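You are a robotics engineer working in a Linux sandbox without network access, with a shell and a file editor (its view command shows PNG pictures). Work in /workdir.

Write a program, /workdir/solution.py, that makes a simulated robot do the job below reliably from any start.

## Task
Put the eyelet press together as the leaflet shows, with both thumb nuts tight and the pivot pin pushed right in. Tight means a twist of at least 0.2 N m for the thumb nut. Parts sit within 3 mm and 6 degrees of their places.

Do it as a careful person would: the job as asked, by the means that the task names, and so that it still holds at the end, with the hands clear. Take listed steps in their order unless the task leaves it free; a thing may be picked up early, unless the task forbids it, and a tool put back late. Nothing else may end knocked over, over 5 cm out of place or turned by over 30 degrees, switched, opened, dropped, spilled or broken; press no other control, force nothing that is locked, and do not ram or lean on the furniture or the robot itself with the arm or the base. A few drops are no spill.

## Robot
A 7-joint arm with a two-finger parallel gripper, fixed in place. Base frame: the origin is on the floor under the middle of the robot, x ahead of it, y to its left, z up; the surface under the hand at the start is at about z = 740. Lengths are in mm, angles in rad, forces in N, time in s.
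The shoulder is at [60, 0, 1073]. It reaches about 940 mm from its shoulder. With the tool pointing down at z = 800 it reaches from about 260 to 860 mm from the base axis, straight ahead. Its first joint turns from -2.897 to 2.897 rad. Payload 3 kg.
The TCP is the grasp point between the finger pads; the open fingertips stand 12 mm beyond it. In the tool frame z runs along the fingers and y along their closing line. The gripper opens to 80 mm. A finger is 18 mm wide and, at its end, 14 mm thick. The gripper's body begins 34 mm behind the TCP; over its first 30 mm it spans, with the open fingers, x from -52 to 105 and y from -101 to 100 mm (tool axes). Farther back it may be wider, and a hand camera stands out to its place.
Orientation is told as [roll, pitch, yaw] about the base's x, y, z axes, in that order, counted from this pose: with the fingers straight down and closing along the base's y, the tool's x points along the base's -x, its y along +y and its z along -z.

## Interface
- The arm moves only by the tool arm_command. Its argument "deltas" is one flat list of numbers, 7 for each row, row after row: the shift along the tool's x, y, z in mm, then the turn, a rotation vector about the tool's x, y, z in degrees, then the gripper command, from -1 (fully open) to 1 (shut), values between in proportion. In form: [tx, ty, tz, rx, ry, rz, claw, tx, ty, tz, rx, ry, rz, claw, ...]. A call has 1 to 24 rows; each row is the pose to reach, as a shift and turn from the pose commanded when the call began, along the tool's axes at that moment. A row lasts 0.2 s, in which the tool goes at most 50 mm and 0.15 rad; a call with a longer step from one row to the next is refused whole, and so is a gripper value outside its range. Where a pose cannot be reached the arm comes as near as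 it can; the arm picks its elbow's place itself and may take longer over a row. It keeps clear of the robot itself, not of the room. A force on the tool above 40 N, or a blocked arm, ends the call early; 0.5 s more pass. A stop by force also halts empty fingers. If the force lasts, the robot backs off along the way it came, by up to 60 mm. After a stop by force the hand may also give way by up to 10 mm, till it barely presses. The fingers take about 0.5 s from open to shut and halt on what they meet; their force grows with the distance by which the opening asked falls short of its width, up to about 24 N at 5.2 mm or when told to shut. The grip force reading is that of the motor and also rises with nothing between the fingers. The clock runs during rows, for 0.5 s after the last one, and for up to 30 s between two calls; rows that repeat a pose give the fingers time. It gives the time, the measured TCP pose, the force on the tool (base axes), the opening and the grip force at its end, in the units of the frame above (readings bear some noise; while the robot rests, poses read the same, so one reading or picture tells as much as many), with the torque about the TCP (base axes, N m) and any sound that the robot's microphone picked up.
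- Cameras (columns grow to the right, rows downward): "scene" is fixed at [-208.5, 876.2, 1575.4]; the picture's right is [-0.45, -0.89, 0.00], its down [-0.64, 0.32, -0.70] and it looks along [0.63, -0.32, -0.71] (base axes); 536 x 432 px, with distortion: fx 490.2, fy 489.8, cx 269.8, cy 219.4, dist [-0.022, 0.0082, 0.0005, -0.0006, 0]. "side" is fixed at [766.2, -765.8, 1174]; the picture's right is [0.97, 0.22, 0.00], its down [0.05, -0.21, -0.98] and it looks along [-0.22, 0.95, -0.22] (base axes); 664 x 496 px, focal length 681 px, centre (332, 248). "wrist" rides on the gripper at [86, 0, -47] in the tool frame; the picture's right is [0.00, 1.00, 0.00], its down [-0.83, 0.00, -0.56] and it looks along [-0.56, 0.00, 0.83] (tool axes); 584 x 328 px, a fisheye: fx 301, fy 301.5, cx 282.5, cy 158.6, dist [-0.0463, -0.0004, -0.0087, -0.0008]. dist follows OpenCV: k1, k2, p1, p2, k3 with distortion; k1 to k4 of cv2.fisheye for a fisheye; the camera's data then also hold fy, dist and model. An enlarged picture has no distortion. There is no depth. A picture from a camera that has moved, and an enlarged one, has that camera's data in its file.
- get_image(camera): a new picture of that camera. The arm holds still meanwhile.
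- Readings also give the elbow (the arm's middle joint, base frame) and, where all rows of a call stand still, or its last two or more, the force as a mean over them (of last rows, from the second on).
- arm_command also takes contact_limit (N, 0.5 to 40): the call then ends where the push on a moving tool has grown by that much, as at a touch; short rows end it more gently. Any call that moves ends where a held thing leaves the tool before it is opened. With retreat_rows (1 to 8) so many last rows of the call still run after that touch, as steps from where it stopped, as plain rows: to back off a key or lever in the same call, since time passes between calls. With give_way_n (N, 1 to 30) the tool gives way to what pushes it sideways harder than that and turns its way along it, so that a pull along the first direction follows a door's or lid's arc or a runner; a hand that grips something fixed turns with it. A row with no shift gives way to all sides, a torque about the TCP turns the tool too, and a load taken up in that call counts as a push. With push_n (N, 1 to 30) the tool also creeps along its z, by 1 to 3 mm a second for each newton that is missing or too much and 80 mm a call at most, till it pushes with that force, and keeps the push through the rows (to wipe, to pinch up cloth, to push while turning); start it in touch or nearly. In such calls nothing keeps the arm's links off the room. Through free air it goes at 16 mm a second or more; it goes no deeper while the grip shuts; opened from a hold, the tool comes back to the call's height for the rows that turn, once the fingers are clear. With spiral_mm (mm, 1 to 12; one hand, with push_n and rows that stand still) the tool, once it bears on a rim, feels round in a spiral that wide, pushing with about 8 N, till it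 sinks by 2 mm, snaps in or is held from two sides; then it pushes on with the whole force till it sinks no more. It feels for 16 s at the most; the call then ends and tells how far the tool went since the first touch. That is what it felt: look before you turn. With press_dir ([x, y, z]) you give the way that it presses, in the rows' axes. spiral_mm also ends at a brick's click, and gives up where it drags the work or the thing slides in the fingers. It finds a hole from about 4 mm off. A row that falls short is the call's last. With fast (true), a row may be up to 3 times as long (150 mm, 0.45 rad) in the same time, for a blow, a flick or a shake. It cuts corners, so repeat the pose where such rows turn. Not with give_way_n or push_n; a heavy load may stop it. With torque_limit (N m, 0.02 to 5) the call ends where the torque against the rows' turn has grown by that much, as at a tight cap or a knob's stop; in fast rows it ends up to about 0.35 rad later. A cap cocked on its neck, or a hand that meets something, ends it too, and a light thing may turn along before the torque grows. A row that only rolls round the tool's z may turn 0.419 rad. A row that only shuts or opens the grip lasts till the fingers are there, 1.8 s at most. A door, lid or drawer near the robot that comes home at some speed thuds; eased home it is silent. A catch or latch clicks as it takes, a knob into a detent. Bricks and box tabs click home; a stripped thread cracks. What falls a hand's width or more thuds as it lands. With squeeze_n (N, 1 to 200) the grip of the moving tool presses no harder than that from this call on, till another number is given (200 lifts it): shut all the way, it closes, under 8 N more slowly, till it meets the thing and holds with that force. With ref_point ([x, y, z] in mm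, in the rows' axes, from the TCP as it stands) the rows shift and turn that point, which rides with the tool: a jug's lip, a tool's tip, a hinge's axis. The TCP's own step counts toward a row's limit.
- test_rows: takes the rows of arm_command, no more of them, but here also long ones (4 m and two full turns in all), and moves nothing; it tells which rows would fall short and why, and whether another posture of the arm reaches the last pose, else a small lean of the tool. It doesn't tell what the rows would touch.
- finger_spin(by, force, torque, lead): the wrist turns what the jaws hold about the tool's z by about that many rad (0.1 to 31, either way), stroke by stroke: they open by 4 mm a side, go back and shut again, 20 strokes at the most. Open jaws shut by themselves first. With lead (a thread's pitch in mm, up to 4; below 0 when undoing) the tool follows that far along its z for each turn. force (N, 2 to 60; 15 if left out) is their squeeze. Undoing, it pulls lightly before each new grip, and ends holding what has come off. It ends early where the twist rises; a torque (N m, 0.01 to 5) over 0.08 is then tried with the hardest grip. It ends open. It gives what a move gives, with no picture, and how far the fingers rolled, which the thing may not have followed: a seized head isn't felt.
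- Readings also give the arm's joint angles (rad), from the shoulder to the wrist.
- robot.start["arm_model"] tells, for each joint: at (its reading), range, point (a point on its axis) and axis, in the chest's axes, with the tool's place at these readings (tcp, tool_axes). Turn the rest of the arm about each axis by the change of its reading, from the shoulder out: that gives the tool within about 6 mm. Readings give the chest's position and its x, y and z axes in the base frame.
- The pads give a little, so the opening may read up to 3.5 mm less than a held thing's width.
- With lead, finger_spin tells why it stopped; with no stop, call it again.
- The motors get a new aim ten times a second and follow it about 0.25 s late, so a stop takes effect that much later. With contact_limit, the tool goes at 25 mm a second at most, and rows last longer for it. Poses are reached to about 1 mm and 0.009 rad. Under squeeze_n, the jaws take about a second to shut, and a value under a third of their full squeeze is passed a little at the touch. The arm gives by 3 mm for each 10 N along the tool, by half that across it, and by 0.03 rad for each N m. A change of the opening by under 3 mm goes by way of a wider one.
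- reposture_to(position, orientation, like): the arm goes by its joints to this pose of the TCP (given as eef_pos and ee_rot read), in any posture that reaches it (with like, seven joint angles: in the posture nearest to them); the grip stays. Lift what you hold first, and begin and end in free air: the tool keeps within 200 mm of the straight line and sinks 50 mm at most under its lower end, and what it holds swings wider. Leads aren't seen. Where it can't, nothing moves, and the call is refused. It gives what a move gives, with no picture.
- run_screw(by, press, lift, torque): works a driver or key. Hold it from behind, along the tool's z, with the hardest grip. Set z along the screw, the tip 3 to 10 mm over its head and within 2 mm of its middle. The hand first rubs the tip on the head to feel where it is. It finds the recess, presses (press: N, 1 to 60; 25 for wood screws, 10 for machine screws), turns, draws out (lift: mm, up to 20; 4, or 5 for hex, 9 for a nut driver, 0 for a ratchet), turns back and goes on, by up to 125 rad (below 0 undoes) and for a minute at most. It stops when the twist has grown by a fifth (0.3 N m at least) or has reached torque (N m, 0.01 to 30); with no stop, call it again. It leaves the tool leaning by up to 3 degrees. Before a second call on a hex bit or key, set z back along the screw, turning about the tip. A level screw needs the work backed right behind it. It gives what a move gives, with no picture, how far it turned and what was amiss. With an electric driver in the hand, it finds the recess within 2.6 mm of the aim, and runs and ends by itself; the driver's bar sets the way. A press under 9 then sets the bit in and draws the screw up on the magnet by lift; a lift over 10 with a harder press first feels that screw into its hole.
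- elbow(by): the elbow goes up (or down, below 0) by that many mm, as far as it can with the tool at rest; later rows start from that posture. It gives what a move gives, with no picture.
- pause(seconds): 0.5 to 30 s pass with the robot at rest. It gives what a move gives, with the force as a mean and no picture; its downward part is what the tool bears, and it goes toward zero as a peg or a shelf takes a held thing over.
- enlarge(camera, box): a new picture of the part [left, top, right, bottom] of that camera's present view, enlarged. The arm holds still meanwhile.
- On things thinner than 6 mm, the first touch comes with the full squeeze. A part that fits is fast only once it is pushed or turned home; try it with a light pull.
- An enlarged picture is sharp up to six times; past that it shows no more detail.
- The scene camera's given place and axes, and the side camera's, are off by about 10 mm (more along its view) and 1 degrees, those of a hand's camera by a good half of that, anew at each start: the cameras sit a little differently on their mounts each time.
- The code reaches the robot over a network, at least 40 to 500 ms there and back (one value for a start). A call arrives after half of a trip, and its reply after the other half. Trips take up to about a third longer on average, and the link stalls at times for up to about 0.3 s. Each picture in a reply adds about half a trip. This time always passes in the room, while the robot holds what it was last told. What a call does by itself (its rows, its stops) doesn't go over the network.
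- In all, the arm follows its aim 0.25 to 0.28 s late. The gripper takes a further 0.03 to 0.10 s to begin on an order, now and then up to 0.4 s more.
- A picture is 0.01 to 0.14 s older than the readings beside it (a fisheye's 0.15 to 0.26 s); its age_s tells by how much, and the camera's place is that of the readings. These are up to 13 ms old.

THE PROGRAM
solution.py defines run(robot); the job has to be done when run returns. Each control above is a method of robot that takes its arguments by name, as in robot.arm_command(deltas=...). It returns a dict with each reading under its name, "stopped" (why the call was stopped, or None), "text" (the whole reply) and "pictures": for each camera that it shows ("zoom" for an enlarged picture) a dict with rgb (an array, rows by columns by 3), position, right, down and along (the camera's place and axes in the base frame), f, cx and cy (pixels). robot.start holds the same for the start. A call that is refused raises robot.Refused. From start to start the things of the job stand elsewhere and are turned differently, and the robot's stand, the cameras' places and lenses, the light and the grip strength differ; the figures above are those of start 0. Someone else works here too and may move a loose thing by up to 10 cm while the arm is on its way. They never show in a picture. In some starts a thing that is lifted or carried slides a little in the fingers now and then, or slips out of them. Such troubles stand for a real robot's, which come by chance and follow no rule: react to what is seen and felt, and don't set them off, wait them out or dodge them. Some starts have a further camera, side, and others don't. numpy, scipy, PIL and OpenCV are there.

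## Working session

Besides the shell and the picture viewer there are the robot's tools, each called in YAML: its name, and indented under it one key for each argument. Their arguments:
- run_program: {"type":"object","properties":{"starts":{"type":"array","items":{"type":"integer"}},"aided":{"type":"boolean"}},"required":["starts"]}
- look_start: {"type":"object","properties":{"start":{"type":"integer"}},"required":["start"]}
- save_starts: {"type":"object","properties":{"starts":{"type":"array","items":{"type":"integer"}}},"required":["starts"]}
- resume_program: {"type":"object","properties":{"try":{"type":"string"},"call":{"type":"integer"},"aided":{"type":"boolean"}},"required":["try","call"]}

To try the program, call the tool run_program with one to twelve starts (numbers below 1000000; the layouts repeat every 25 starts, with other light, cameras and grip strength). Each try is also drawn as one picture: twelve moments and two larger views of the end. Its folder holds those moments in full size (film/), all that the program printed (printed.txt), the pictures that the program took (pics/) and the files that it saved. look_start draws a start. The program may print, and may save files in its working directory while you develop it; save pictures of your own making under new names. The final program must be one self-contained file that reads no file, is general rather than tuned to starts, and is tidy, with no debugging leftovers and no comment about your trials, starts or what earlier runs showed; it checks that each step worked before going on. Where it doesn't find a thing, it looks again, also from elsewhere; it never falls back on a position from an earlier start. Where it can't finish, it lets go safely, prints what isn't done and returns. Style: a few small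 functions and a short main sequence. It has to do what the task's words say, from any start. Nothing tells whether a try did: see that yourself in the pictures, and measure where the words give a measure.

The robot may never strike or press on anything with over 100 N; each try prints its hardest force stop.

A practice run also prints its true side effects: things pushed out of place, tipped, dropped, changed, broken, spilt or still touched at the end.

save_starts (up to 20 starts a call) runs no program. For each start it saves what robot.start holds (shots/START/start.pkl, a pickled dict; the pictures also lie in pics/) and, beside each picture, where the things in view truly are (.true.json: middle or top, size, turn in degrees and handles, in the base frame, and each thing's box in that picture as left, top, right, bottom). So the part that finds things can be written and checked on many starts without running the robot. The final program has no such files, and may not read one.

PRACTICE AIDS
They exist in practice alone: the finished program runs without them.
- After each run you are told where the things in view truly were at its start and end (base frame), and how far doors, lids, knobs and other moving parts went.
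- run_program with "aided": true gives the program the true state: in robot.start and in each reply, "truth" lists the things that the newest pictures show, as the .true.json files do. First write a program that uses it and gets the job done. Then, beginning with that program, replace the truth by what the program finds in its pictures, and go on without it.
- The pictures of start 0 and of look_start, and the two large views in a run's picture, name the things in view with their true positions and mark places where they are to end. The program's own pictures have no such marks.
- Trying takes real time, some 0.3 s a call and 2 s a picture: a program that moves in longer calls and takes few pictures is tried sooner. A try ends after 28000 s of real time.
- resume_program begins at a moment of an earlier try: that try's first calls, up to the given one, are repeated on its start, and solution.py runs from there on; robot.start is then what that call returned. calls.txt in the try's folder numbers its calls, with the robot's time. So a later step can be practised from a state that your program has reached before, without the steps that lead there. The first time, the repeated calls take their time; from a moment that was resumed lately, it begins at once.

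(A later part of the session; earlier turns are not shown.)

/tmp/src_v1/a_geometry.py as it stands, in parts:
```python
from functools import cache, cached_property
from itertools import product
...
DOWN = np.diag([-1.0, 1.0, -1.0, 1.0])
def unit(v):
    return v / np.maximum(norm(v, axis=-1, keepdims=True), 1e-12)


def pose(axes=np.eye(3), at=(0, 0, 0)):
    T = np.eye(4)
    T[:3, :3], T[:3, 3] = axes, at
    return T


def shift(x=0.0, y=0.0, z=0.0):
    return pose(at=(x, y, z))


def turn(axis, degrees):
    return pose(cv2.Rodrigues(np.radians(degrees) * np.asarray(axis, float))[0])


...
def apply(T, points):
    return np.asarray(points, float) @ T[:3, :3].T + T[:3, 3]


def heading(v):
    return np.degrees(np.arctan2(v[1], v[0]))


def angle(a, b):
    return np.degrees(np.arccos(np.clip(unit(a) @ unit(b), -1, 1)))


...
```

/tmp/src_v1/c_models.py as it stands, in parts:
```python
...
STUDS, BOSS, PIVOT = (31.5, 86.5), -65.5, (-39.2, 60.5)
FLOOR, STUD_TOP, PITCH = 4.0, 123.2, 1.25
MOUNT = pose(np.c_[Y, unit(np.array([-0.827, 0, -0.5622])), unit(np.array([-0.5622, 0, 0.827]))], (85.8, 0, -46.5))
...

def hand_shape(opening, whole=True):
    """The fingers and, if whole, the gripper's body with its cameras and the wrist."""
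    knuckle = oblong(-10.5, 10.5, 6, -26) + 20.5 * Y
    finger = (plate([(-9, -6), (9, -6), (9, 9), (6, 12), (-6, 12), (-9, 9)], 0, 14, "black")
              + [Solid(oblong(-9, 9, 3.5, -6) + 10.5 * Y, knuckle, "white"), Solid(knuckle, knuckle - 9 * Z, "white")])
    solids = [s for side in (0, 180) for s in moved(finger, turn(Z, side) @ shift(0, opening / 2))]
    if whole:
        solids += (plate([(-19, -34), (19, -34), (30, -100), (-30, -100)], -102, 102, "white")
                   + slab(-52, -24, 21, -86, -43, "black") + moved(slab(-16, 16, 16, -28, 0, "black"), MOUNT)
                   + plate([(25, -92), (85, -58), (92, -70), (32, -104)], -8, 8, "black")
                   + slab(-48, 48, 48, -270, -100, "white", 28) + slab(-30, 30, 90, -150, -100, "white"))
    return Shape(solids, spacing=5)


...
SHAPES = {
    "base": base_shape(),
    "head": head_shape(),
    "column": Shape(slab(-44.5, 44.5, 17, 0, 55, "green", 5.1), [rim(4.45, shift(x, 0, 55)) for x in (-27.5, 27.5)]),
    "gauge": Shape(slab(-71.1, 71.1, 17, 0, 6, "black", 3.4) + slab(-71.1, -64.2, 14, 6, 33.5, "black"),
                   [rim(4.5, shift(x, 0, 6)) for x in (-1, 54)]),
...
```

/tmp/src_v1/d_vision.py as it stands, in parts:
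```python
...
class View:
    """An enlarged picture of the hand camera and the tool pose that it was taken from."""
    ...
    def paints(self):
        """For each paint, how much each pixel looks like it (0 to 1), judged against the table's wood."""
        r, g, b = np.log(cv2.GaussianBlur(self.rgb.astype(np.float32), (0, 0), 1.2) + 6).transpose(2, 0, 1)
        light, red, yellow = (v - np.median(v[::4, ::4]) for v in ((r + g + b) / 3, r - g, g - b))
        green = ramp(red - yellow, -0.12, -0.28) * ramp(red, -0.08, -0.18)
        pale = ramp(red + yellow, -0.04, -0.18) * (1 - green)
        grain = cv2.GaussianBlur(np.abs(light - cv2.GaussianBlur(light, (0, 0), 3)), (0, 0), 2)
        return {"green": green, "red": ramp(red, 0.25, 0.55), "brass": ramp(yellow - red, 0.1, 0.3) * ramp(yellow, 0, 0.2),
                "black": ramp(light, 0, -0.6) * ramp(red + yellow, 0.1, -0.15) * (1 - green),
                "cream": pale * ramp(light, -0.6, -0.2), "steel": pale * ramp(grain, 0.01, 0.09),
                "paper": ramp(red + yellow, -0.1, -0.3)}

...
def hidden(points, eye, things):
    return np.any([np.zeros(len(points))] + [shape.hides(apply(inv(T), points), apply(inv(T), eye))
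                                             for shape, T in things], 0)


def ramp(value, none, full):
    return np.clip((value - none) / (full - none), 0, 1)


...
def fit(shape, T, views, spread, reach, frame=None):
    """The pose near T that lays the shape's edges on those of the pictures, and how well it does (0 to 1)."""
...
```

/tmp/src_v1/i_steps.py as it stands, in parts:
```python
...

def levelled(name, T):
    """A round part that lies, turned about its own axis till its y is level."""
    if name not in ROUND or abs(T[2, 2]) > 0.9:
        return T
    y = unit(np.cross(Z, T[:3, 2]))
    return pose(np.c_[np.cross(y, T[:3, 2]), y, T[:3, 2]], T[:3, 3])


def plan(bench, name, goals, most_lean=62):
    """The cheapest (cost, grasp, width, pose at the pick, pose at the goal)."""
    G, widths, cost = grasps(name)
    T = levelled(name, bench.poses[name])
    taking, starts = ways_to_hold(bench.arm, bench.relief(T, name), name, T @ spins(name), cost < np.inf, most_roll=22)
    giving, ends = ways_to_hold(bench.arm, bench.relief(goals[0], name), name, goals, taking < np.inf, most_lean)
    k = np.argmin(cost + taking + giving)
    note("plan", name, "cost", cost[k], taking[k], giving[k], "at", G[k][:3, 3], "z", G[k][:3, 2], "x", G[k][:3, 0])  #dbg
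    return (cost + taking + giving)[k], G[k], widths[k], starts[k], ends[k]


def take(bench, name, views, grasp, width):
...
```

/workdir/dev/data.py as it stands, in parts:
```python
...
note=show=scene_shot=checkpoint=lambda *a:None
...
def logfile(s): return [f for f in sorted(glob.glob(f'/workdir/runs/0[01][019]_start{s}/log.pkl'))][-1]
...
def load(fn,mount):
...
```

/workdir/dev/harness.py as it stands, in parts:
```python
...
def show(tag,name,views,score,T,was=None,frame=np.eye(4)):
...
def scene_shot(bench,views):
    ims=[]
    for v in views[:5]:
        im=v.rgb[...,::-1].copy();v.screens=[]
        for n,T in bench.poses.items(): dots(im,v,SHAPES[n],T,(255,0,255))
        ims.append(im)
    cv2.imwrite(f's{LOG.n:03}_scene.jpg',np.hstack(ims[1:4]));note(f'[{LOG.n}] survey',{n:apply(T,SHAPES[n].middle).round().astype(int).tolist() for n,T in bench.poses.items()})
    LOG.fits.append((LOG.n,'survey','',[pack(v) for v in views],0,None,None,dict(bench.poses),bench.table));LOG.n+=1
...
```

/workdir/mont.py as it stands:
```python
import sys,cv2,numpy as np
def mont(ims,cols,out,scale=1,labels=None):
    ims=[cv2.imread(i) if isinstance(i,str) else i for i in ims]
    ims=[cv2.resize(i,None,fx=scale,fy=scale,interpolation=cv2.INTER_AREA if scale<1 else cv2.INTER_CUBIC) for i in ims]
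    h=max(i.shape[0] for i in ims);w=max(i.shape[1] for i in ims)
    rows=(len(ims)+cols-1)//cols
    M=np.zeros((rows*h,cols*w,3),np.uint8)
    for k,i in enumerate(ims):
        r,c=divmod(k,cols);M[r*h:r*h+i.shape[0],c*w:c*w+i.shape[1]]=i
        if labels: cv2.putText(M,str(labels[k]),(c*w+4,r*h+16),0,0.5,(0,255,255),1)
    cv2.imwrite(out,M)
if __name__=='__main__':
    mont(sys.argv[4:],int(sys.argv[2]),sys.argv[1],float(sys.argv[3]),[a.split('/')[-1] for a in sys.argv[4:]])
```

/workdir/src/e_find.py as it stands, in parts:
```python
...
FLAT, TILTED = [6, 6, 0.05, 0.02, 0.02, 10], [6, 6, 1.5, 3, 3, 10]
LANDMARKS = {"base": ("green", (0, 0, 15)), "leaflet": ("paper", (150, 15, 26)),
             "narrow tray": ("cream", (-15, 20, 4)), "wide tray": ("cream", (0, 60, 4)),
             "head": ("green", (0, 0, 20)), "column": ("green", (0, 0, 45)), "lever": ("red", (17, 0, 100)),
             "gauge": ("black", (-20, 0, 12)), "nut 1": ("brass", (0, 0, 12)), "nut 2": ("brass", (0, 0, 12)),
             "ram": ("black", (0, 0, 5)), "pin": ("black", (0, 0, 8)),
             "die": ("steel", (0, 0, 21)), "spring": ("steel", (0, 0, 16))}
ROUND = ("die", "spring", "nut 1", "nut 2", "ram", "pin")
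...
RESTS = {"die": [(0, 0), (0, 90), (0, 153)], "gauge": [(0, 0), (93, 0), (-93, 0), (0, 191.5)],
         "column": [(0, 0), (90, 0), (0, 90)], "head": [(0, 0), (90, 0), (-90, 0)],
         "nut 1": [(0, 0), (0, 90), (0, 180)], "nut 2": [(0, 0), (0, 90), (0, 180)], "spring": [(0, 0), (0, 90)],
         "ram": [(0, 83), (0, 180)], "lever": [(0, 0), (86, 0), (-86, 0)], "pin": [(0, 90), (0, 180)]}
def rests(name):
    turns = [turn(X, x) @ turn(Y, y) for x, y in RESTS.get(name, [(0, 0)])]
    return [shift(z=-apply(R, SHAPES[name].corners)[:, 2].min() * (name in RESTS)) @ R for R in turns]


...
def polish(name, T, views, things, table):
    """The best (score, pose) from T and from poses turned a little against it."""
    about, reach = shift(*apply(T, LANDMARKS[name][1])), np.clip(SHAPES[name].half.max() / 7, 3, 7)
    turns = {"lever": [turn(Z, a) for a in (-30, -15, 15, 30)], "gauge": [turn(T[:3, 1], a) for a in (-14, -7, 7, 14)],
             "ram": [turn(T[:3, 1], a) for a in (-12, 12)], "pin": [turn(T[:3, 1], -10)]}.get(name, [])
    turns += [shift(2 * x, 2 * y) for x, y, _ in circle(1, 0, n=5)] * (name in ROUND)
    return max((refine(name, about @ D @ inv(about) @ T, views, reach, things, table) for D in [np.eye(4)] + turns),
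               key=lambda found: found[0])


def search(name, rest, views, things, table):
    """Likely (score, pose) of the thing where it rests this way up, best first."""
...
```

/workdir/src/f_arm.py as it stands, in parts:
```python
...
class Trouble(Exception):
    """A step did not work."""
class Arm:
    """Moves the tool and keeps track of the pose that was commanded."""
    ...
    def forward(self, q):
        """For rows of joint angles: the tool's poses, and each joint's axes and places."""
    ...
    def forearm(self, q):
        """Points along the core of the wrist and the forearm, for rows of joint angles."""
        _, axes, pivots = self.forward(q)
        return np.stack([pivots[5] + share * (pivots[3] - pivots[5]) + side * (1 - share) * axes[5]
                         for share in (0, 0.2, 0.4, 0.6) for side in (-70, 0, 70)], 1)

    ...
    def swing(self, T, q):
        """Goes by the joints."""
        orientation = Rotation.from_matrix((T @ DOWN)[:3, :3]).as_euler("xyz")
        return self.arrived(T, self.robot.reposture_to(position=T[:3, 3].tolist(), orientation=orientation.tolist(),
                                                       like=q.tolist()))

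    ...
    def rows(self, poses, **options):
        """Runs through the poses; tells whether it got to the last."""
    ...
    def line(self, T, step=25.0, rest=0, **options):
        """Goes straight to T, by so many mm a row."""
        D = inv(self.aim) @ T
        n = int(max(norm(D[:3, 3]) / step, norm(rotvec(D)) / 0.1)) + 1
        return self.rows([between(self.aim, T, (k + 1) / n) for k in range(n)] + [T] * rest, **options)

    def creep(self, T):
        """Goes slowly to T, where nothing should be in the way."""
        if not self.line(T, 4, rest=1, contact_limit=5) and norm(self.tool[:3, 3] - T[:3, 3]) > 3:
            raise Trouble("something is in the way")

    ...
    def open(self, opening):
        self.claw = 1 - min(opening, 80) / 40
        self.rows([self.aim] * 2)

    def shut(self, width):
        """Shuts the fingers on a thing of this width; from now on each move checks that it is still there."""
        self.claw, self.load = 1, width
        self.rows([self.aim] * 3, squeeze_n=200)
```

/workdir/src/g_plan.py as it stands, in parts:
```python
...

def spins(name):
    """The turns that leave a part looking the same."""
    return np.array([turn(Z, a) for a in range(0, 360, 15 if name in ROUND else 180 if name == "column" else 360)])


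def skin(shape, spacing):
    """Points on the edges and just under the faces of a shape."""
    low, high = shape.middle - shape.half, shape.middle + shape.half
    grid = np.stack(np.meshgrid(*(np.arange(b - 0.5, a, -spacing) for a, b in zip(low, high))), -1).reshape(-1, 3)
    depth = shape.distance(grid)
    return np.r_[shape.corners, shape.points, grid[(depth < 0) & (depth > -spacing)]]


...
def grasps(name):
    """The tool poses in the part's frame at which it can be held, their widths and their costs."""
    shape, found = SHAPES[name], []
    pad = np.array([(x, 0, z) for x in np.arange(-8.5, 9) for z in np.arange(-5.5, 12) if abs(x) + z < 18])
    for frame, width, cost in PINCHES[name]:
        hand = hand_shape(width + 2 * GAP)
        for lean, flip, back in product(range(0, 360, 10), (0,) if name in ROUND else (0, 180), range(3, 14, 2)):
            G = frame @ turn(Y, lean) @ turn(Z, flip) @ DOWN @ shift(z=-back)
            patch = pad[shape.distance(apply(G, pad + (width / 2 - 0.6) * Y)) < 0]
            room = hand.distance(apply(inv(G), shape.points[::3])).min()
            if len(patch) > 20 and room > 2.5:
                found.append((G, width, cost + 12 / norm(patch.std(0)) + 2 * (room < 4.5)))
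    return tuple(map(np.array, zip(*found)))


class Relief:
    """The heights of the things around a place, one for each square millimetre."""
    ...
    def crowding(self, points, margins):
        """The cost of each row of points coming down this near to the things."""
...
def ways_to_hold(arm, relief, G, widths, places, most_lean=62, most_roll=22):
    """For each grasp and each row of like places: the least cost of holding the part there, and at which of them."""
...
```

```bash
cd /workdir && python - <<'EOF'
def sub(f,a,b):
    s=open(f).read();assert s.count(a)==1,(f,a,s.count(a));open(f,'w').write(s.replace(a,b))
sub('src/d_vision.py','"paper": ramp(red + yellow, -0.1, -0.3)}','"paper": ramp(red + yellow, -0.1, -0.3) * ramp(cv2.blur(grain * (red + yellow < -0.2), (41, 41)), 0.01, 0.05)}')
sub('src/e_find.py','''    turns += [shift(2''','''    turns += [shift(*x * T[:3, 0]) for x in (-102, 102)] * (name == "leaflet")
    turns += [shift(2''')
EOF
cat > dev/t15.py <<'EOF'
exec(open('/workdir/dev/data.py').read())
M=pickle.load(open('/workdir/dev/mounts.pkl','rb'));FO={**pickle.load(open('/workdir/dev/found0.pkl','rb')),**pickle.load(open('/workdir/dev/found13.pkl','rb'))}
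for s in range(25):
    st,V,tr=load(logfile(s),M[s][0]);views=V['survey'];table=M[s][1][2,3];F=hand_shape(80,False)
    for v in views: v.screens=[(F,v.tool)]
    f=search('leaflet',np.eye(4),views,[],table);t=tr.get('eyelet press leaflet')
    print(s,[(round(float(c),2),(apply(inv(T),t['centre'] if t else (0,0,0)))[:2].round().tolist()) for c,T in f],'' if t else 'robot')
    T=f[0][1];FO[s]['leaflet']=T@shift(apply(inv(T),t['centre'])[0] if t else 0)
pickle.dump(FO,open('/workdir/dev/found.pkl','wb'))
EOF
export OMP_NUM_THREADS=1; python dev/t15.py
```

```text
0 [(0.2, [-2.0, 100.0]), (0.17, [-35.0, 92.0]), (0.14, [3.0, 94.0]), (0.1, [-14.0, 112.0])] 
1 [(0.27, [-0.0, 92.0]), (0.21, [-4.0, 101.0]), (0.19, [-23.0, 92.0])] 
2 [(0.17, [100.0, 103.0]), (0.14, [73.0, 96.0]), (0.13, [6.0, 87.0])] 
3 [(0.21, [-1.0, 92.0]), (0.17, [-2.0, 89.0]), (0.17, [4.0, 101.0]), (0.11, [28.0, 97.0])] 
4 [(0.17, [1.0, 97.0]), (0.13, [-24.0, 93.0]), (0.1, [-43.0, 97.0]), (0.1, [-2.0, 75.0])] 
5 [(0.16, [2.0, 98.0]), (0.15, [4.0, 99.0]), (0.11, [8.0, 89.0]), (0.1, [-13.0, 118.0])] 
6 [(0.14, [382.0, -860.0]), (0.11, [255.0, -910.0]), (0.1, [422.0, -872.0]), (0.09, [-376.0, 871.0])] robot
7 [(0.26, [0.0, 103.0]), (0.17, [-33.0, 103.0]), (0.14, [6.0, 91.0])] 
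8 [(0.22, [0.0, 93.0]), (0.16, [0.0, 90.0]), (0.15, [-24.0, 93.0])] 
9 [(0.17, [101.0, 94.0]), (0.16, [2.0, 100.0]), (0.12, [-82.0, 94.0]), (0.08, [21.0, 89.0])] 
10 [(0.31, [2.0, 93.0]), (0.14, [3.0, 83.0]), (0.14, [25.0, 98.0]), (0.12, [-9.0, 106.0])] 
11 [(0.25, [496.0, -817.0]), (0.18, [550.0, -822.0]), (0.15, [392.0, -872.0])] robot
12 [(0.26, [0.0, 91.0]), (0.14, [29.0, 100.0]), (0.14, [-38.0, 100.0])] 
13 [(0.3, [-1.0, 94.0]), (0.22, [-0.0, 98.0]), (0.16, [-4.0, 103.0])] 
14 [(0.18, [-0.0, 95.0]), (0.15, [18.0, 91.0]), (0.15, [52.0, 91.0]), (0.12, [-7.0, 98.0])] 
15 [(0.22, [0.0, 93.0]), (0.15, [-42.0, 94.0]), (0.14, [-5.0, 98.0])] 
16 [(0.19, [2.0, 98.0]), (0.16, [-4.0, 101.0]), (0.14, [6.0, 90.0]), (0.13, [52.0, 97.0])] 
17 [(0.22, [256.0, -928.0]), (0.21, [383.0, -915.0]), (0.17, [-276.0, 928.0]), (0.16, [177.0, -954.0])] robot
18 [(0.21, [1.0, 96.0]), (0.18, [105.0, 95.0]), (0.09, [-31.0, 274.0])] 
19 [(0.21, [3.0, 101.0]), (0.12, [2.0, 90.0]), (0.12, [-56.0, 93.0])] 
20 [(0.22, [3.0, 92.0]), (0.13, [61.0, 92.0]), (0.11, [-48.0, 95.0]), (0.1, [8.0, 85.0])] 
21 [(0.2, [226.0, -926.0]), (0.13, [168.0, -927.0]), (0.11, [-220.0, 927.0])] robot
22 [(0.25, [327.0, -877.0]), (0.17, [276.0, -877.0]), (0.14, [-330.0, 879.0])] robot
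23 [(0.24, [2.0, 97.0]), (0.18, [-21.0, 94.0]), (0.1, [-36.0, 102.0]), (0.09, [-11.0, 117.0])] 
24 [(0.33, [1.0, 91.0]), (0.28, [103.0, 91.0]), (0.21, [46.0, 91.0])] 
```

```bash
cd /workdir && cat > src/h_bench.py <<'EOF'

# ---------------------------------------------------------------- moving over the bench, and looking at it

LOOK_HEIGHT, TALLEST, SEEN = 290, 140, 0.19
SWEEPS = ((660, 22, (-38, -19, 0, 19, 38)), (520, 22, (56, 28, 0, -28, -56)), (730, 15, (-28, -9, 9, 28)))


class Bench:
    """What the robot knows of the things on the table, and how it finds that out."""

    def __init__(self, robot):
        self.robot, self.arm, self.mount, self.table = robot, Arm(robot), MOUNT.copy(), 740.0
        self.poses, self.built, self.upset, self.held, self.hold = {}, [], set(), None, None
        self.lens, scene = robot.start["pictures"]["wrist"], robot.start["pictures"]["scene"]
        self.ahead = heading(scene["position"] + scene["along"] * (self.table - scene["position"][2]) / scene["along"][2])
        self.on_table = [self.arm.tool[:3, 3]]

    def things(self, *but):
        return [(SHAPES[name], T) for name, T in self.poses.items() if name not in but]

    def relief(self, around, *but):
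        return Relief(self.things(*but), self.table, around[:3, 3])

    def hand(self, tool):
        """The fingers and their load at this tool pose."""
        load = {self.held: (SHAPES[self.held], tool @ self.hold)} if self.held else {}
        return {"fingers": (hand_shape(round(self.arm.opening) - 4, False), tool), **load}

    def room(self, postures):
        """How far the arm and its load keep from the things in each posture, and how high they are over the table."""
        points = hand_shape(80).points[::12]
        if self.held:
            points = np.r_[points, apply(self.hold, SHAPES[self.held].points[::8])]
        points = np.array([apply(T, points) for T in self.arm.forward(postures)[0]])
        gaps = [distance(self.things(), p) - thick for p, thick in ((points, 0), (self.arm.forearm(postures), 55))]
        return np.concatenate(gaps, 1).min(1), points[..., 2].min(1) - self.table

    def over(self, T, q, height):
        """The pose at this height over T, drawn in as far as the reach requires, and its posture."""
        rise = max(self.table + height - T[2, 3], 0)
        tools = [shift(*-share * rise * unit(T[:2, 3]), rise) @ T for share in (0, 0.1, 0.25, 0.5, -0.25)]
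        return next(((U, p) for U, p in zip(tools, self.arm.postures(tools, q)) if np.isfinite(p[0])), (tools[0], q))

    def go(self, T):
        """Goes up, across by the joints as low as is safe, and slowly down to T."""
        arm, goal = self.arm, self.arm.postures([T])[0]
        if np.isnan(goal[0]):
            raise Trouble("it is out of reach")
        for height in range(190, 431, 30):
            (A, start), (B, end) = self.over(arm.aim, arm.joints, height), self.over(T, goal, height)
            gap, level = self.room(np.linspace(start, end, 30))
            if gap.min() > 20 and level.min() > TALLEST + 20:
                break
        if A[2, 3] > arm.aim[2, 3] + 3:
            arm.line(A, 20)
        stages = np.linspace(arm.joints, end, int(np.abs(end - arm.joints)[:6].max() / 1.2) + 2)[1:]
        for U, q in zip([*arm.forward(stages)[0][:-1], B], stages):
            if not arm.swing(U, q):
                raise Trouble("the arm was stopped")
        if B[2, 3] > T[2, 3] + 1:
            arm.creep(T)

    def picture(self, points=None):
        """A view of the hand camera: enlarged on these points, or else as wide as it is high."""
        lens, size = self.lens, np.array(self.lens["rgb"].shape[1::-1])
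        middle, half = np.array([lens["cx"], lens["cy"]]), size[1] / 2
        if points is not None:
            K = np.array([[lens["f"], 0, lens["cx"]], [0, lens["fy"], lens["cy"]], [0, 0, 1]])
            local = np.maximum(apply(inv(self.arm.tool @ self.mount), points), (-np.inf, -np.inf, 1))[None]
            px = cv2.fisheye.projectPoints(local, np.zeros(3), np.zeros(3), K, np.array(lens["dist"]))[0][0].clip(0, size)
            middle, half = (px.min(0) + px.max(0)) / 2, np.clip(np.ptp(px, axis=0).max() / 2 + 14, 28, half)
        middle = np.clip(middle, half, size - half)
        shot = self.robot.enlarge(camera="wrist", box=np.r_[middle - half, middle + half].astype(int).tolist())
        shot = shot["pictures"]["zoom"]
        axes = Rotation.from_matrix(np.c_[shot["right"], shot["down"], shot["along"]]).as_matrix()
        tool = pose(axes, shot["position"]) @ inv(MOUNT)
        self.arm.bias = self.arm.bias @ inv(self.arm.tool) @ tool
        view = View(shot, tool, self.mount, self.arm.opening, wide=points is None)
        view.hand = self.hand(tool)
        return view

    def screened(self, views, name):
        """The views, each knowing what may stand in front of this thing."""
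        for view in views:
            view.screens = self.things(name) + [thing for key, thing in view.hand.items() if key != name]
        return views

    def viewpoint(self, spot, yaw, pitch):
        R = turn(Z, heading(spot) + yaw) @ turn(Y, pitch) @ DOWN
        eye, sight = (R @ self.mount)[:3, 3], (R @ self.mount)[:3, 2]
        return shift(*spot - eye + sight * (self.table + LOOK_HEIGHT + eye[2] - spot[2]) / sight[2]) @ R

    def sight(self, name, points, tool):
        """The share of these points of a thing that would show from this tool pose."""
        camera = tool @ self.mount
        x, y, z = np.abs(apply(inv(camera), points).T)
        covered = hidden(points, camera[:3, 3], self.things(name) + list(self.hand(tool).values()))
        return np.mean((x < z) & (y < 0.55 * z) & ~covered)

    def go_to_best(self, tools, merit):
        """Goes to the best of these poses that the arm can take with room to spare."""
        postures = self.arm.postures(tools)
        fit_for_it = np.isfinite(postures[:, 0]) & (self.room(np.nan_to_num(postures))[0] > 22)
        if not fit_for_it.any():
            raise Trouble("there is no place to look from")
        self.go(max(np.array(tools)[fit_for_it], key=merit))

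    def look_at(self, name, T, unlike=None, wide=False):
        """Goes to where the thing shows best, from another side than in the view given, and takes a picture."""
        points = apply(T, SHAPES[name].points[::3])
        spot = points.mean(0)

        def merit(tool):
            eye = apply(tool, self.mount[:3, 3])
            apart = 0 if unlike is None else min(angle(eye - spot, unlike.camera[:3, 3] - spot), 45)
            slant = abs(angle(eye - spot, Z) - 29) + abs(angle(tool[:2, 0], -spot[:2]) - 55) / 4
            return apart / 100 + self.sight(name, points, tool) - slant / 300

        self.go_to_best([self.viewpoint(spot, *way) for way in product(range(-120, 121, 20), (-25, -10, 5, 20))], merit)
        return self.picture(None if wide else points)

    def look_twice(self, name, T, wide=False):
        first = self.look_at(name, T, None, wide)
        return self.screened([first, self.look_at(name, T, first, wide)], name)

    def sweep(self, reach, pitch, azimuths):
        views = []
        for azimuth in azimuths:
            self.go(turn(Z, self.ahead + azimuth) @ shift(reach, 0, self.table + 360) @ turn(Y, pitch) @ DOWN)
            views.append(self.picture())
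        return views

    def candidates(self, name, views):
        """Likely (score, pose) of a thing in wide views, best first; an upset part may lie any way up."""
        found = [f for rest in rests(name)[:None if name in self.upset else 1]
                 for f in search(name, rest, self.screened(views, name), self.things(name), self.table) if f[0] > 0.05]
        found = sorted(found, key=lambda f: -f[0])[:6]
        note("search", name, [(round(float(s), 2), *T[:3, 3].astype(int).tolist()) for s, T in found])  #dbg
        return found

    def identify(self, name, views):
        """Finds a thing in wide views; where that leaves doubt, it looks closely at each likely place."""
        found = self.candidates(name, views)
        if not found:
            return
        rivals = sum(score > 0.65 * found[0][0] for score, _ in found[1:])
        if name == "leaflet":
            found = self.candidates(name, self.sweep(480, -15, [heading(found[0][1][:, 3]) - self.ahead])) or found
        elif name in RESTS and (found[0][0] < 0.2 or rivals or name in ("die", *self.upset)):
            closer, close, spot = [], None, np.zeros(3)
            for _, T in found:
                if norm(apply(T, SHAPES[name].middle) - spot) > 15:
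                    if closer and max(score for score, _ in closer) > 0.36:
                        break
                    close, spot = self.look_at(name, T), apply(T, SHAPES[name].middle)
                closer.append(polish(name, T, self.screened([close], name), self.things(name), self.table))
                show("identify", name, [close], *closer[-1])  #dbg
            found = [f for f in closer if f[0] > SEEN]
        if found:
            self.poses[name] = max(found, key=lambda f: f[0])[1]

    def survey(self, wanted):
        """Finds all things anew, looking from further places while something is missing."""
        self.poses = {name: T for name, T in self.poses.items() if self.built and name in self.built + ["base"]}
        views = []
        for sweep in SWEEPS:
            views += self.sweep(*sweep)
            for name in LANDMARKS:
                if name not in self.poses and name != self.held and (name == "base" or "base" in self.poses):
                    self.identify(name, views)
                    if name == "leaflet" and np.array_equal(self.mount, MOUNT):
                        self.calibrate()
            if len(self.poses) + bool(self.held) == len(SHAPES) or self.built and wanted in self.poses:
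                break
            self.upset |= set(RESTS) - set(self.poses)
        self.on_table += [p for name, T in self.poses.items() for p in apply(T, SHAPES[name].corners[::3])]
        scene_shot(self, views)  #dbg

    def calibrate(self):
        """Measures how the hand camera sits on its mount, and with it the base and the table's height."""
        base, views = self.poses.pop("base"), []
        for yaw, pitch in ((-80, 5), (-30, 20), (0, -10), (80, 5)):
            self.go(self.viewpoint(apply(base, 45 * Z), yaw, pitch))
            self.arm.rows([self.arm.aim])
            views.append(self.picture(apply(base, SHAPES["base"].corners)))
        fingers = [self.picture(apply(self.arm.tool, [(9, 36 * side, 14), (-9, 56 * side, -10)])) for side in (-1, 1)]
        for also, reach in (([], 12), ([], 7), (fingers, 4)):
            base = calibrate(self.mount, base, self.screened(views, "base"), also, reach)
        scores = [fit(SHAPES["base"], base, [view], FLAT, 1)[1] for view in views]
        note("mount", self.mount[:3, 3] - MOUNT[:3, 3], base[2, 3], np.array(scores))  #dbg
        if min(scores) < SEEN:
            self.mount[:] = MOUNT
            raise Trouble("the base could not be measured")
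        self.poses["base"], self.table = base, base[2, 3]

    def locate(self, name):
        """Measures a loose part from two sides; if it is gone, looks for it nearby and then everywhere."""
        last = self.poses.get(name)
        for scope in ("there", "nearby", "everywhere"):
            if scope == "nearby" and last is not None:
                self.identify(name, self.look_twice(name, last, wide=True))
            if scope == "everywhere":
                self.survey(name)
            if name in self.poses:
                T = was = self.poses.pop(name)
                views = self.look_twice(name, T)
                score, T = polish(name, T, views, self.things(), self.table)
                show("locate", name, views, score, T, was)  #dbg
                if score > SEEN:
                    self.poses[name] = levelled(name, T)
                    return views
        raise Trouble("it is not to be seen")

    def measure_hold(self):
        """Measures how the part sits between the fingers."""
        shape, was = SHAPES[self.held], self.hold
        view, = self.screened([self.picture(apply(self.arm.tool @ was, shape.corners))], self.held)
        found = []
        for slide, tilt in product((0, 4, -3), (0, -6, 6)):
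            T = shift(z=-slide) @ view.tool @ turn(Y, tilt) @ was
            T, score = fit(shape, T, [view], [0.3, 0.1, 0.3, 0.3, 2, 0.5], 3, view.tool)
            found.append((score - 0.015 * norm(apply(T, shape.middle) - apply(view.tool @ was, shape.middle)) ** 0.7, T))
        score, T = max(found, key=lambda f: f[0])
        show("hold", self.held, [view], score, T, view.tool @ was, view.tool)  #dbg
        self.hold = inv(view.tool) @ T

    def measure_press(self, anchor, view, spread, reach):
        """Measures where the base or the head stands, and with it all that is built; tells whether it is there."""
        was = self.poses[anchor]
        T, score = fit(SHAPES[anchor], was, self.screened([view], anchor), spread, reach)
        show("press", anchor, [view], score, T, was, was)  #dbg
        if score > SEEN:
            self.move_press(T @ inv(was))
        return score > SEEN

    def move_press(self, D):
        for name in ["base"] + self.built:
            self.poses[name] = D @ self.poses[name]

    def find_press(self):
        """Looks for the press where it is no longer in its place."""
        top = "head" if "head" in self.built else "base"
        views = self.sweep(*SWEEPS[0])
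        for view in views:
            view.screens = list(view.hand.values())
        found = search(top, np.eye(4), views, [], self.poses[top][2, 3])
        if found:
            self.move_press(found[0][1] @ inv(self.poses[top]))

    def free_spots(self):
        """Two places within easy reach that are on the table and as far from all things as may be."""
        spots = np.array([apply(turn(Z, self.ahead + a), (r, 0, self.table + 2))
                          for r in range(440, 701, 15) for a in range(-50, 51, 2)])
        hull = cv2.convexHull(np.float32(self.on_table)[:, None, :2].copy())
        within = np.array([cv2.pointPolygonTest(hull, spot[:2].tolist(), True) for spot in spots])
        merit = np.min([distance(self.things(), spots), within + 70, 0 * within + 120], 0)
        merit -= np.abs(norm(spots[:, :2], axis=1) - 560) / 20
        first = spots[merit.argmax()]
        second = spots[np.argmax(merit - 1e3 * (norm(spots - first, axis=1) < 120))]
        return [shift(*spot[:2], self.table) for spot in (first, second)]
EOF
cat > src/i_route.py <<'EOF'

# ---------------------------------------------------------------- planning the next move

Seat = namedtuple("Seat", "on pose length slack")
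Move = namedtuple("Move", "part start grasp width roll goal to_seat")

# In the leaflet's order: what each part goes on, its pose there, how far it slides in along its own z,
# and how far short of that pose the hand may end.
SEATS = {
    "die": Seat("base", shift(BOSS, 0, 21.4), 12.4, 2),
    "gauge": Seat("base", shift(32.5, 0, 18), STUD_TOP - 18, 4),
    "column": Seat("base", shift(59, 0, 24), STUD_TOP - 24, 6),
    "head": Seat("base", shift(9, 0, 79), STUD_TOP - 79, 4),
    "nut 1": Seat("base", shift(STUDS[0], 0, 104.8), STUD_TOP - 104.8, 12),
    "nut 2": Seat("base", shift(STUDS[1], 0, 104.8), STUD_TOP - 104.8, 12),
    "spring": Seat("head", shift(-74.5, 0, 25.8), 4.2, 2),
    "ram": Seat("head", shift(-74.5, 0, 47.6), 65, 2.5),
    "lever": Seat("head", shift(PIVOT[0], 0, PIVOT[1] - 13.2), 24.7, 2),
    "pin": Seat("head", shift(PIVOT[0], -13, PIVOT[1]) @ turn(X, 90), 30.1, 1.2),
}
REGRASP = 5.0


def seat(bench, name):
    return bench.poses[SEATS[name].on] @ SEATS[name].pose


def rolled(degrees):
    """A slant of the hand about the middle of its pads; the part rights itself as the fingers shut."""
    return shift(z=3) @ turn(X, degrees) @ shift(z=-3)


def ways_to_take(bench, name, *without):
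    """For each grasp, the cost of picking the part up and the part's pose; and the slant that the reach requires."""
    G, widths, depths, cost = grasps(name)
    T, ways = bench.poses[name], []
    places, relief = T @ spins(name, 15 if abs(T[2, 2]) > 0.9 else 5), bench.relief(T, name, *without)
    for roll in (0, 10, -10, 20, -20, 30, -30)[:1 if name in ROUND else None]:
        taking, which = ways_to_hold(bench.arm, relief, G @ rolled(roll), widths + abs(roll) / 2.5, places[None], 62, 32)
        misses = depths < widths / 2 * np.tan(np.radians(abs(roll))) + 2
        ways.append((np.where(misses, np.inf, cost + taking[:, 0] + abs(roll) / 5), places[which[:, 0]], roll))
        if ways[0][0].min() < 9:
            break
    return min(ways, key=lambda way: way[0].min())


def ways_to_seat(bench, name):
    """For each grasp, the cost of sliding the part into its seat, and its turn there."""
    G, widths, _, _ = grasps(name)
    relief, lean = bench.relief(seat(bench, name), name), 3 if "nut" in name else 92
    cost = sum(ways_to_hold(bench.arm, relief, G, widths, (seat(bench, name) @ shift(z=back) @ spins(name))[:, None], lean)[0]
               for back in (6 * (name == "column"), SEATS[name].length + 8)) / 2
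    line_of_sight = unit(np.array([apply(g, bench.mount[:3, 3]) for g in G]) - SHAPES[name].middle)
    return cost.min(1) + 4 * ramp(line_of_sight[:, 2], 0.8, 0.95) * (name in ROUND), spins(name)[cost.argmin(1)]


def resting_places(bench, name):
    """Rows of like poses in which the part can be put down at a free spot."""
    upright = np.argmin([angle(rest[2, :3], bench.poses.get(name, rests(name)[0])[2, :3]) for rest in rests(name)]) == 0
    return np.array([spot @ turn(Z, heading(spot[:, 3]) + yaw) @ rest @ spins(name, 180) for spot in bench.free_spots()
                     for rest in rests(name)[:1 if upright or name in ROUND else None] for yaw in range(0, 360, 45)])


def ways_to_rest(bench, name, G, widths):
    """For each grasp and resting place: the cost of holding the part there, and its pose."""
    places = resting_places(bench, name)
    relief = Relief(bench.things(name), bench.table, places[:, 0, :3, 3].mean(0), 700)
    cost, which = ways_to_hold(bench.arm, relief, G, widths, places)
    cost += relief.crowding(np.array([apply(T, SHAPES[name].points) for T in places[:, 0]]), ((8, -1, np.inf), (25, -1, 1)))
    return cost, places[np.arange(len(places)), which]


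def plan(bench, name, jitter):
    """The next move: the part into its seat, or to where it can be held better, or a neighbour out of its way."""
    ways = {name: ways_to_take(bench, name)}
    gain = {other: ways_to_take(bench, name, other)[0].min() + 7 for other, T in bench.poses.items()
            if ways[name][0].min() > 12 and other in SEATS and other not in bench.built + [name]
            and norm(T[:3, 3] - bench.poses[name][:3, 3]) < 200}
    part = min({name: ways[name][0].min(), **gain}.items(), key=lambda item: item[1])[0]
    G, widths, _, cost = grasps(part)
    taking, starts, roll = ways.get(part) or ways_to_take(bench, part)
    taking = taking + jitter * np.random.default_rng(jitter).random(len(G))
    giving, goals = ways_to_seat(bench, name) if part == name else (np.full(len(G), np.inf), None)
    to_seat = True
    if (taking + giving).min() > 8 + REGRASP:
        resting, places = ways_to_rest(bench, part, G, widths)
        rest_of_way = giving
        for _ in range(2):
            via = resting + REGRASP + ((cost + rest_of_way)[:, None] + resting).min(0) if part == name else resting
            rest_of_way = np.minimum(giving, via.min(1))
        if (taking + via.min(1)).min() < (taking + giving).min():
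            giving, goals, to_seat = via.min(1), places[np.arange(len(G)), via.argmin(1)], False
    k = np.argmin(taking + giving)
    note("plan", part, "seat" if to_seat else "table", "cost", cost[k], taking[k] - cost[k], giving[k], "roll", roll, "at", G[k][:3, 3], "z", G[k][:3, 2], "x", G[k][:3, 0])  #dbg
    if taking[k] + giving[k] == np.inf:
        raise Trouble("there is no way to hold it")
    return Move(part, starts[k], G[k], widths[k], roll, goals[k], to_seat)
EOF
rm src/i_steps.py; python - <<'EOF'
def sub(f,a,b):
    s=open(f).read();assert s.count(a)==1,(f,a,s.count(a));open(f,'w').write(s.replace(a,b))
sub('src/a_geometry.py','from functools','from collections import namedtuple\nfrom functools')
sub('src/c_models.py','def hand_shape(','@cache\ndef hand_shape(')
f='src/g_plan.py'
sub(f,'def spins(name):','def spins(name, step=15):')
sub(f,'15 if name in ROUND','step if name in ROUND')
sub(f,'their widths and their costs','with their widths, depths and costs')
sub(f,'found.append((G, width, cost','found.append((G, width, 12 - patch[:, 2].min(), cost')
sub(f,'''def skin(shape''','''def levelled(name, T):
    """A round part that lies, turned about its own axis till its y is level."""
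    if name not in ROUND or abs(T[2, 2]) > 0.99:
        return T
    y = unit(np.cross(Z, T[:3, 2]))
    return pose(np.c_[np.cross(y, T[:3, 2]), y, T[:3, 2]], T[:3, 3])


def distance(things, points):
    """How far the points are from the nearest of the things, at the least."""
    flat = points.reshape(-1, 3)
    gaps = np.full(len(flat), 200.0)
    for shape, T in things:
        near = norm(flat - apply(T, shape.middle), axis=1) < norm(shape.half) + gaps
        gaps[near] = np.minimum(gaps[near], shape.distance(apply(inv(T), flat[near])))
    return gaps.reshape(points.shape[:-1])


def skin(shape''')
EOF
cat > dev/t8.py <<'EOF'
exec(open('/workdir/dev/data.py').read())
import types
FO=pickle.load(open('/workdir/dev/found.pkl','rb'))
if len(sys.argv)>2: note=lambda *a:print(*[round(float(x),1) if isinstance(x,float) else x for x in a])
for s in eval(sys.argv[1]):
    st=pickle.load(open(f'/workdir/shots/{s}/start.pkl','rb'));b=Bench(types.SimpleNamespace(start=st));b.poses={n:levelled(n,T) for n,T in FO[s].items()};b.table=b.poses['base'][2,3];line='';t0=time.time()
    b.on_table += [p for name, T in b.poses.items() for p in apply(T, SHAPES[name].corners[::3])]
    line+=str([(int(norm(T[:2,3])),int(distance(b.things(),T[None,:3,3]+2*Z)[0])) for T in b.free_spots()])
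    for n in SEATS:
        for k in range(4):
            try: m=plan(b,n,0)
            except Trouble: line+=f' {n.upper()}-NONE';break
            B=seat(b,n)@m.goal if m.to_seat else m.goal
            l=angle((m.start@m.grasp@rolled(m.roll))[:3,2],-Z),angle((B@m.grasp)[:3,2],-Z)
            if max(l)>25 or not m.to_seat or m.roll or k: line+=f" {m.part[:3]}{'' if m.to_seat else '>T'}{'R%d'%m.roll if m.roll else ''}({l[0]:.0f},{l[1]:.0f})"
            b.poses[m.part]=levelled(m.part,B)
            if m.to_seat: break
        b.poses[n]=seat(b,n);b.built.append(n)
    print(s,line,round(time.time()-t0),flush=True)
EOF
export OMP_NUM_THREADS=1; (python dev/t8.py "range(13,25)" > /tmp/b.txt 2>&1 &  python dev/t8.py "range(13)" > /tmp/a.txt 2>&1; wait); cat /tmp/a.txt /tmp/b.txt
```

```text
0 [(545, 90), (515, 70)] lev>T(9,9) die(30,30) ram(26,60) 40
1 [(545, 120), (545, 122)] colR20(20,0) ram>T(7,7) ram(43,40) 33
2 [(530, 90), (695, 70)] gau>T(1,0) gau(0,0) ram>T(7,7) ram(53,30) PIN-NONE 34
3 [(440, 119), (454, 104)] ram(35,50) 17
4 [(454, 93), (500, 87)] ram(8,80) 24
5 [(560, 94), (680, 79)] ram>T(5,7) ram(53,30) PIN-NONE 31
6 [(500, 115), (500, 72)] ram(55,30) 24
7 [(515, 85), (560, 67)] ram(35,40) 18
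8 [(695, 71), (560, 64)] gau>T(7,10) gau(10,10) ram>T(32,27) ram(43,40) 29
9 [(485, 77), (650, 69)] ram>T(17,7) ram(53,30) pin(29,33) 26
10 [(485, 115), (530, 100)] ram(0,90) pin>T(1,0) pin(20,25) 24
11 [(440, 83), (575, 66)] ram(15,80) 23
12 [(454, 89), (485, 84)] ram(24,60) 15
13 [(500, 120), (499, 94)] lev>T(9,9) spr>T(30,30) spr(10,10) RAM-NONE pin>T(8,10) pin(10,18) 52
14 [(545, 82), (515, 69)] ram(35,40) pin(26,33) 18
15 [(545, 100), (500, 81)] gau(30,30) ram(17,90) pin(30,33) 24
16 [(560, 120), (560, 120)] col(40,40) ram(18,80) 20
17 [(560, 120), (530, 120)] colR-10(31,30) ram(15,70) 25
18 [(515, 124), (515, 120)] ram>T(10,7) ram(53,30) pin>T(6,10) pin(10,18) 32
19 [(560, 85), (454, 89)] gau(38,40) ram(23,60) 19
20 [(575, 70), (560, 67)] col(40,40) ram>T(2,3) ram(53,30) lev(26,26) 30
21 [(560, 100), (635, 79)] gau>T(8,0) gau(0,0) ram(36,50) lev(26,26) pin(43,42) 21
22 [(530, 114), (499, 106)] lev>T(9,9) ram>T(24,17) ram(33,50) 33
23 [(470, 102), (454, 104)] gau(30,30) ram(51,30) pin(33,33) 16
24 [(440, 100), (455, 102)] ram(27,70) pin(40,42) 20
```

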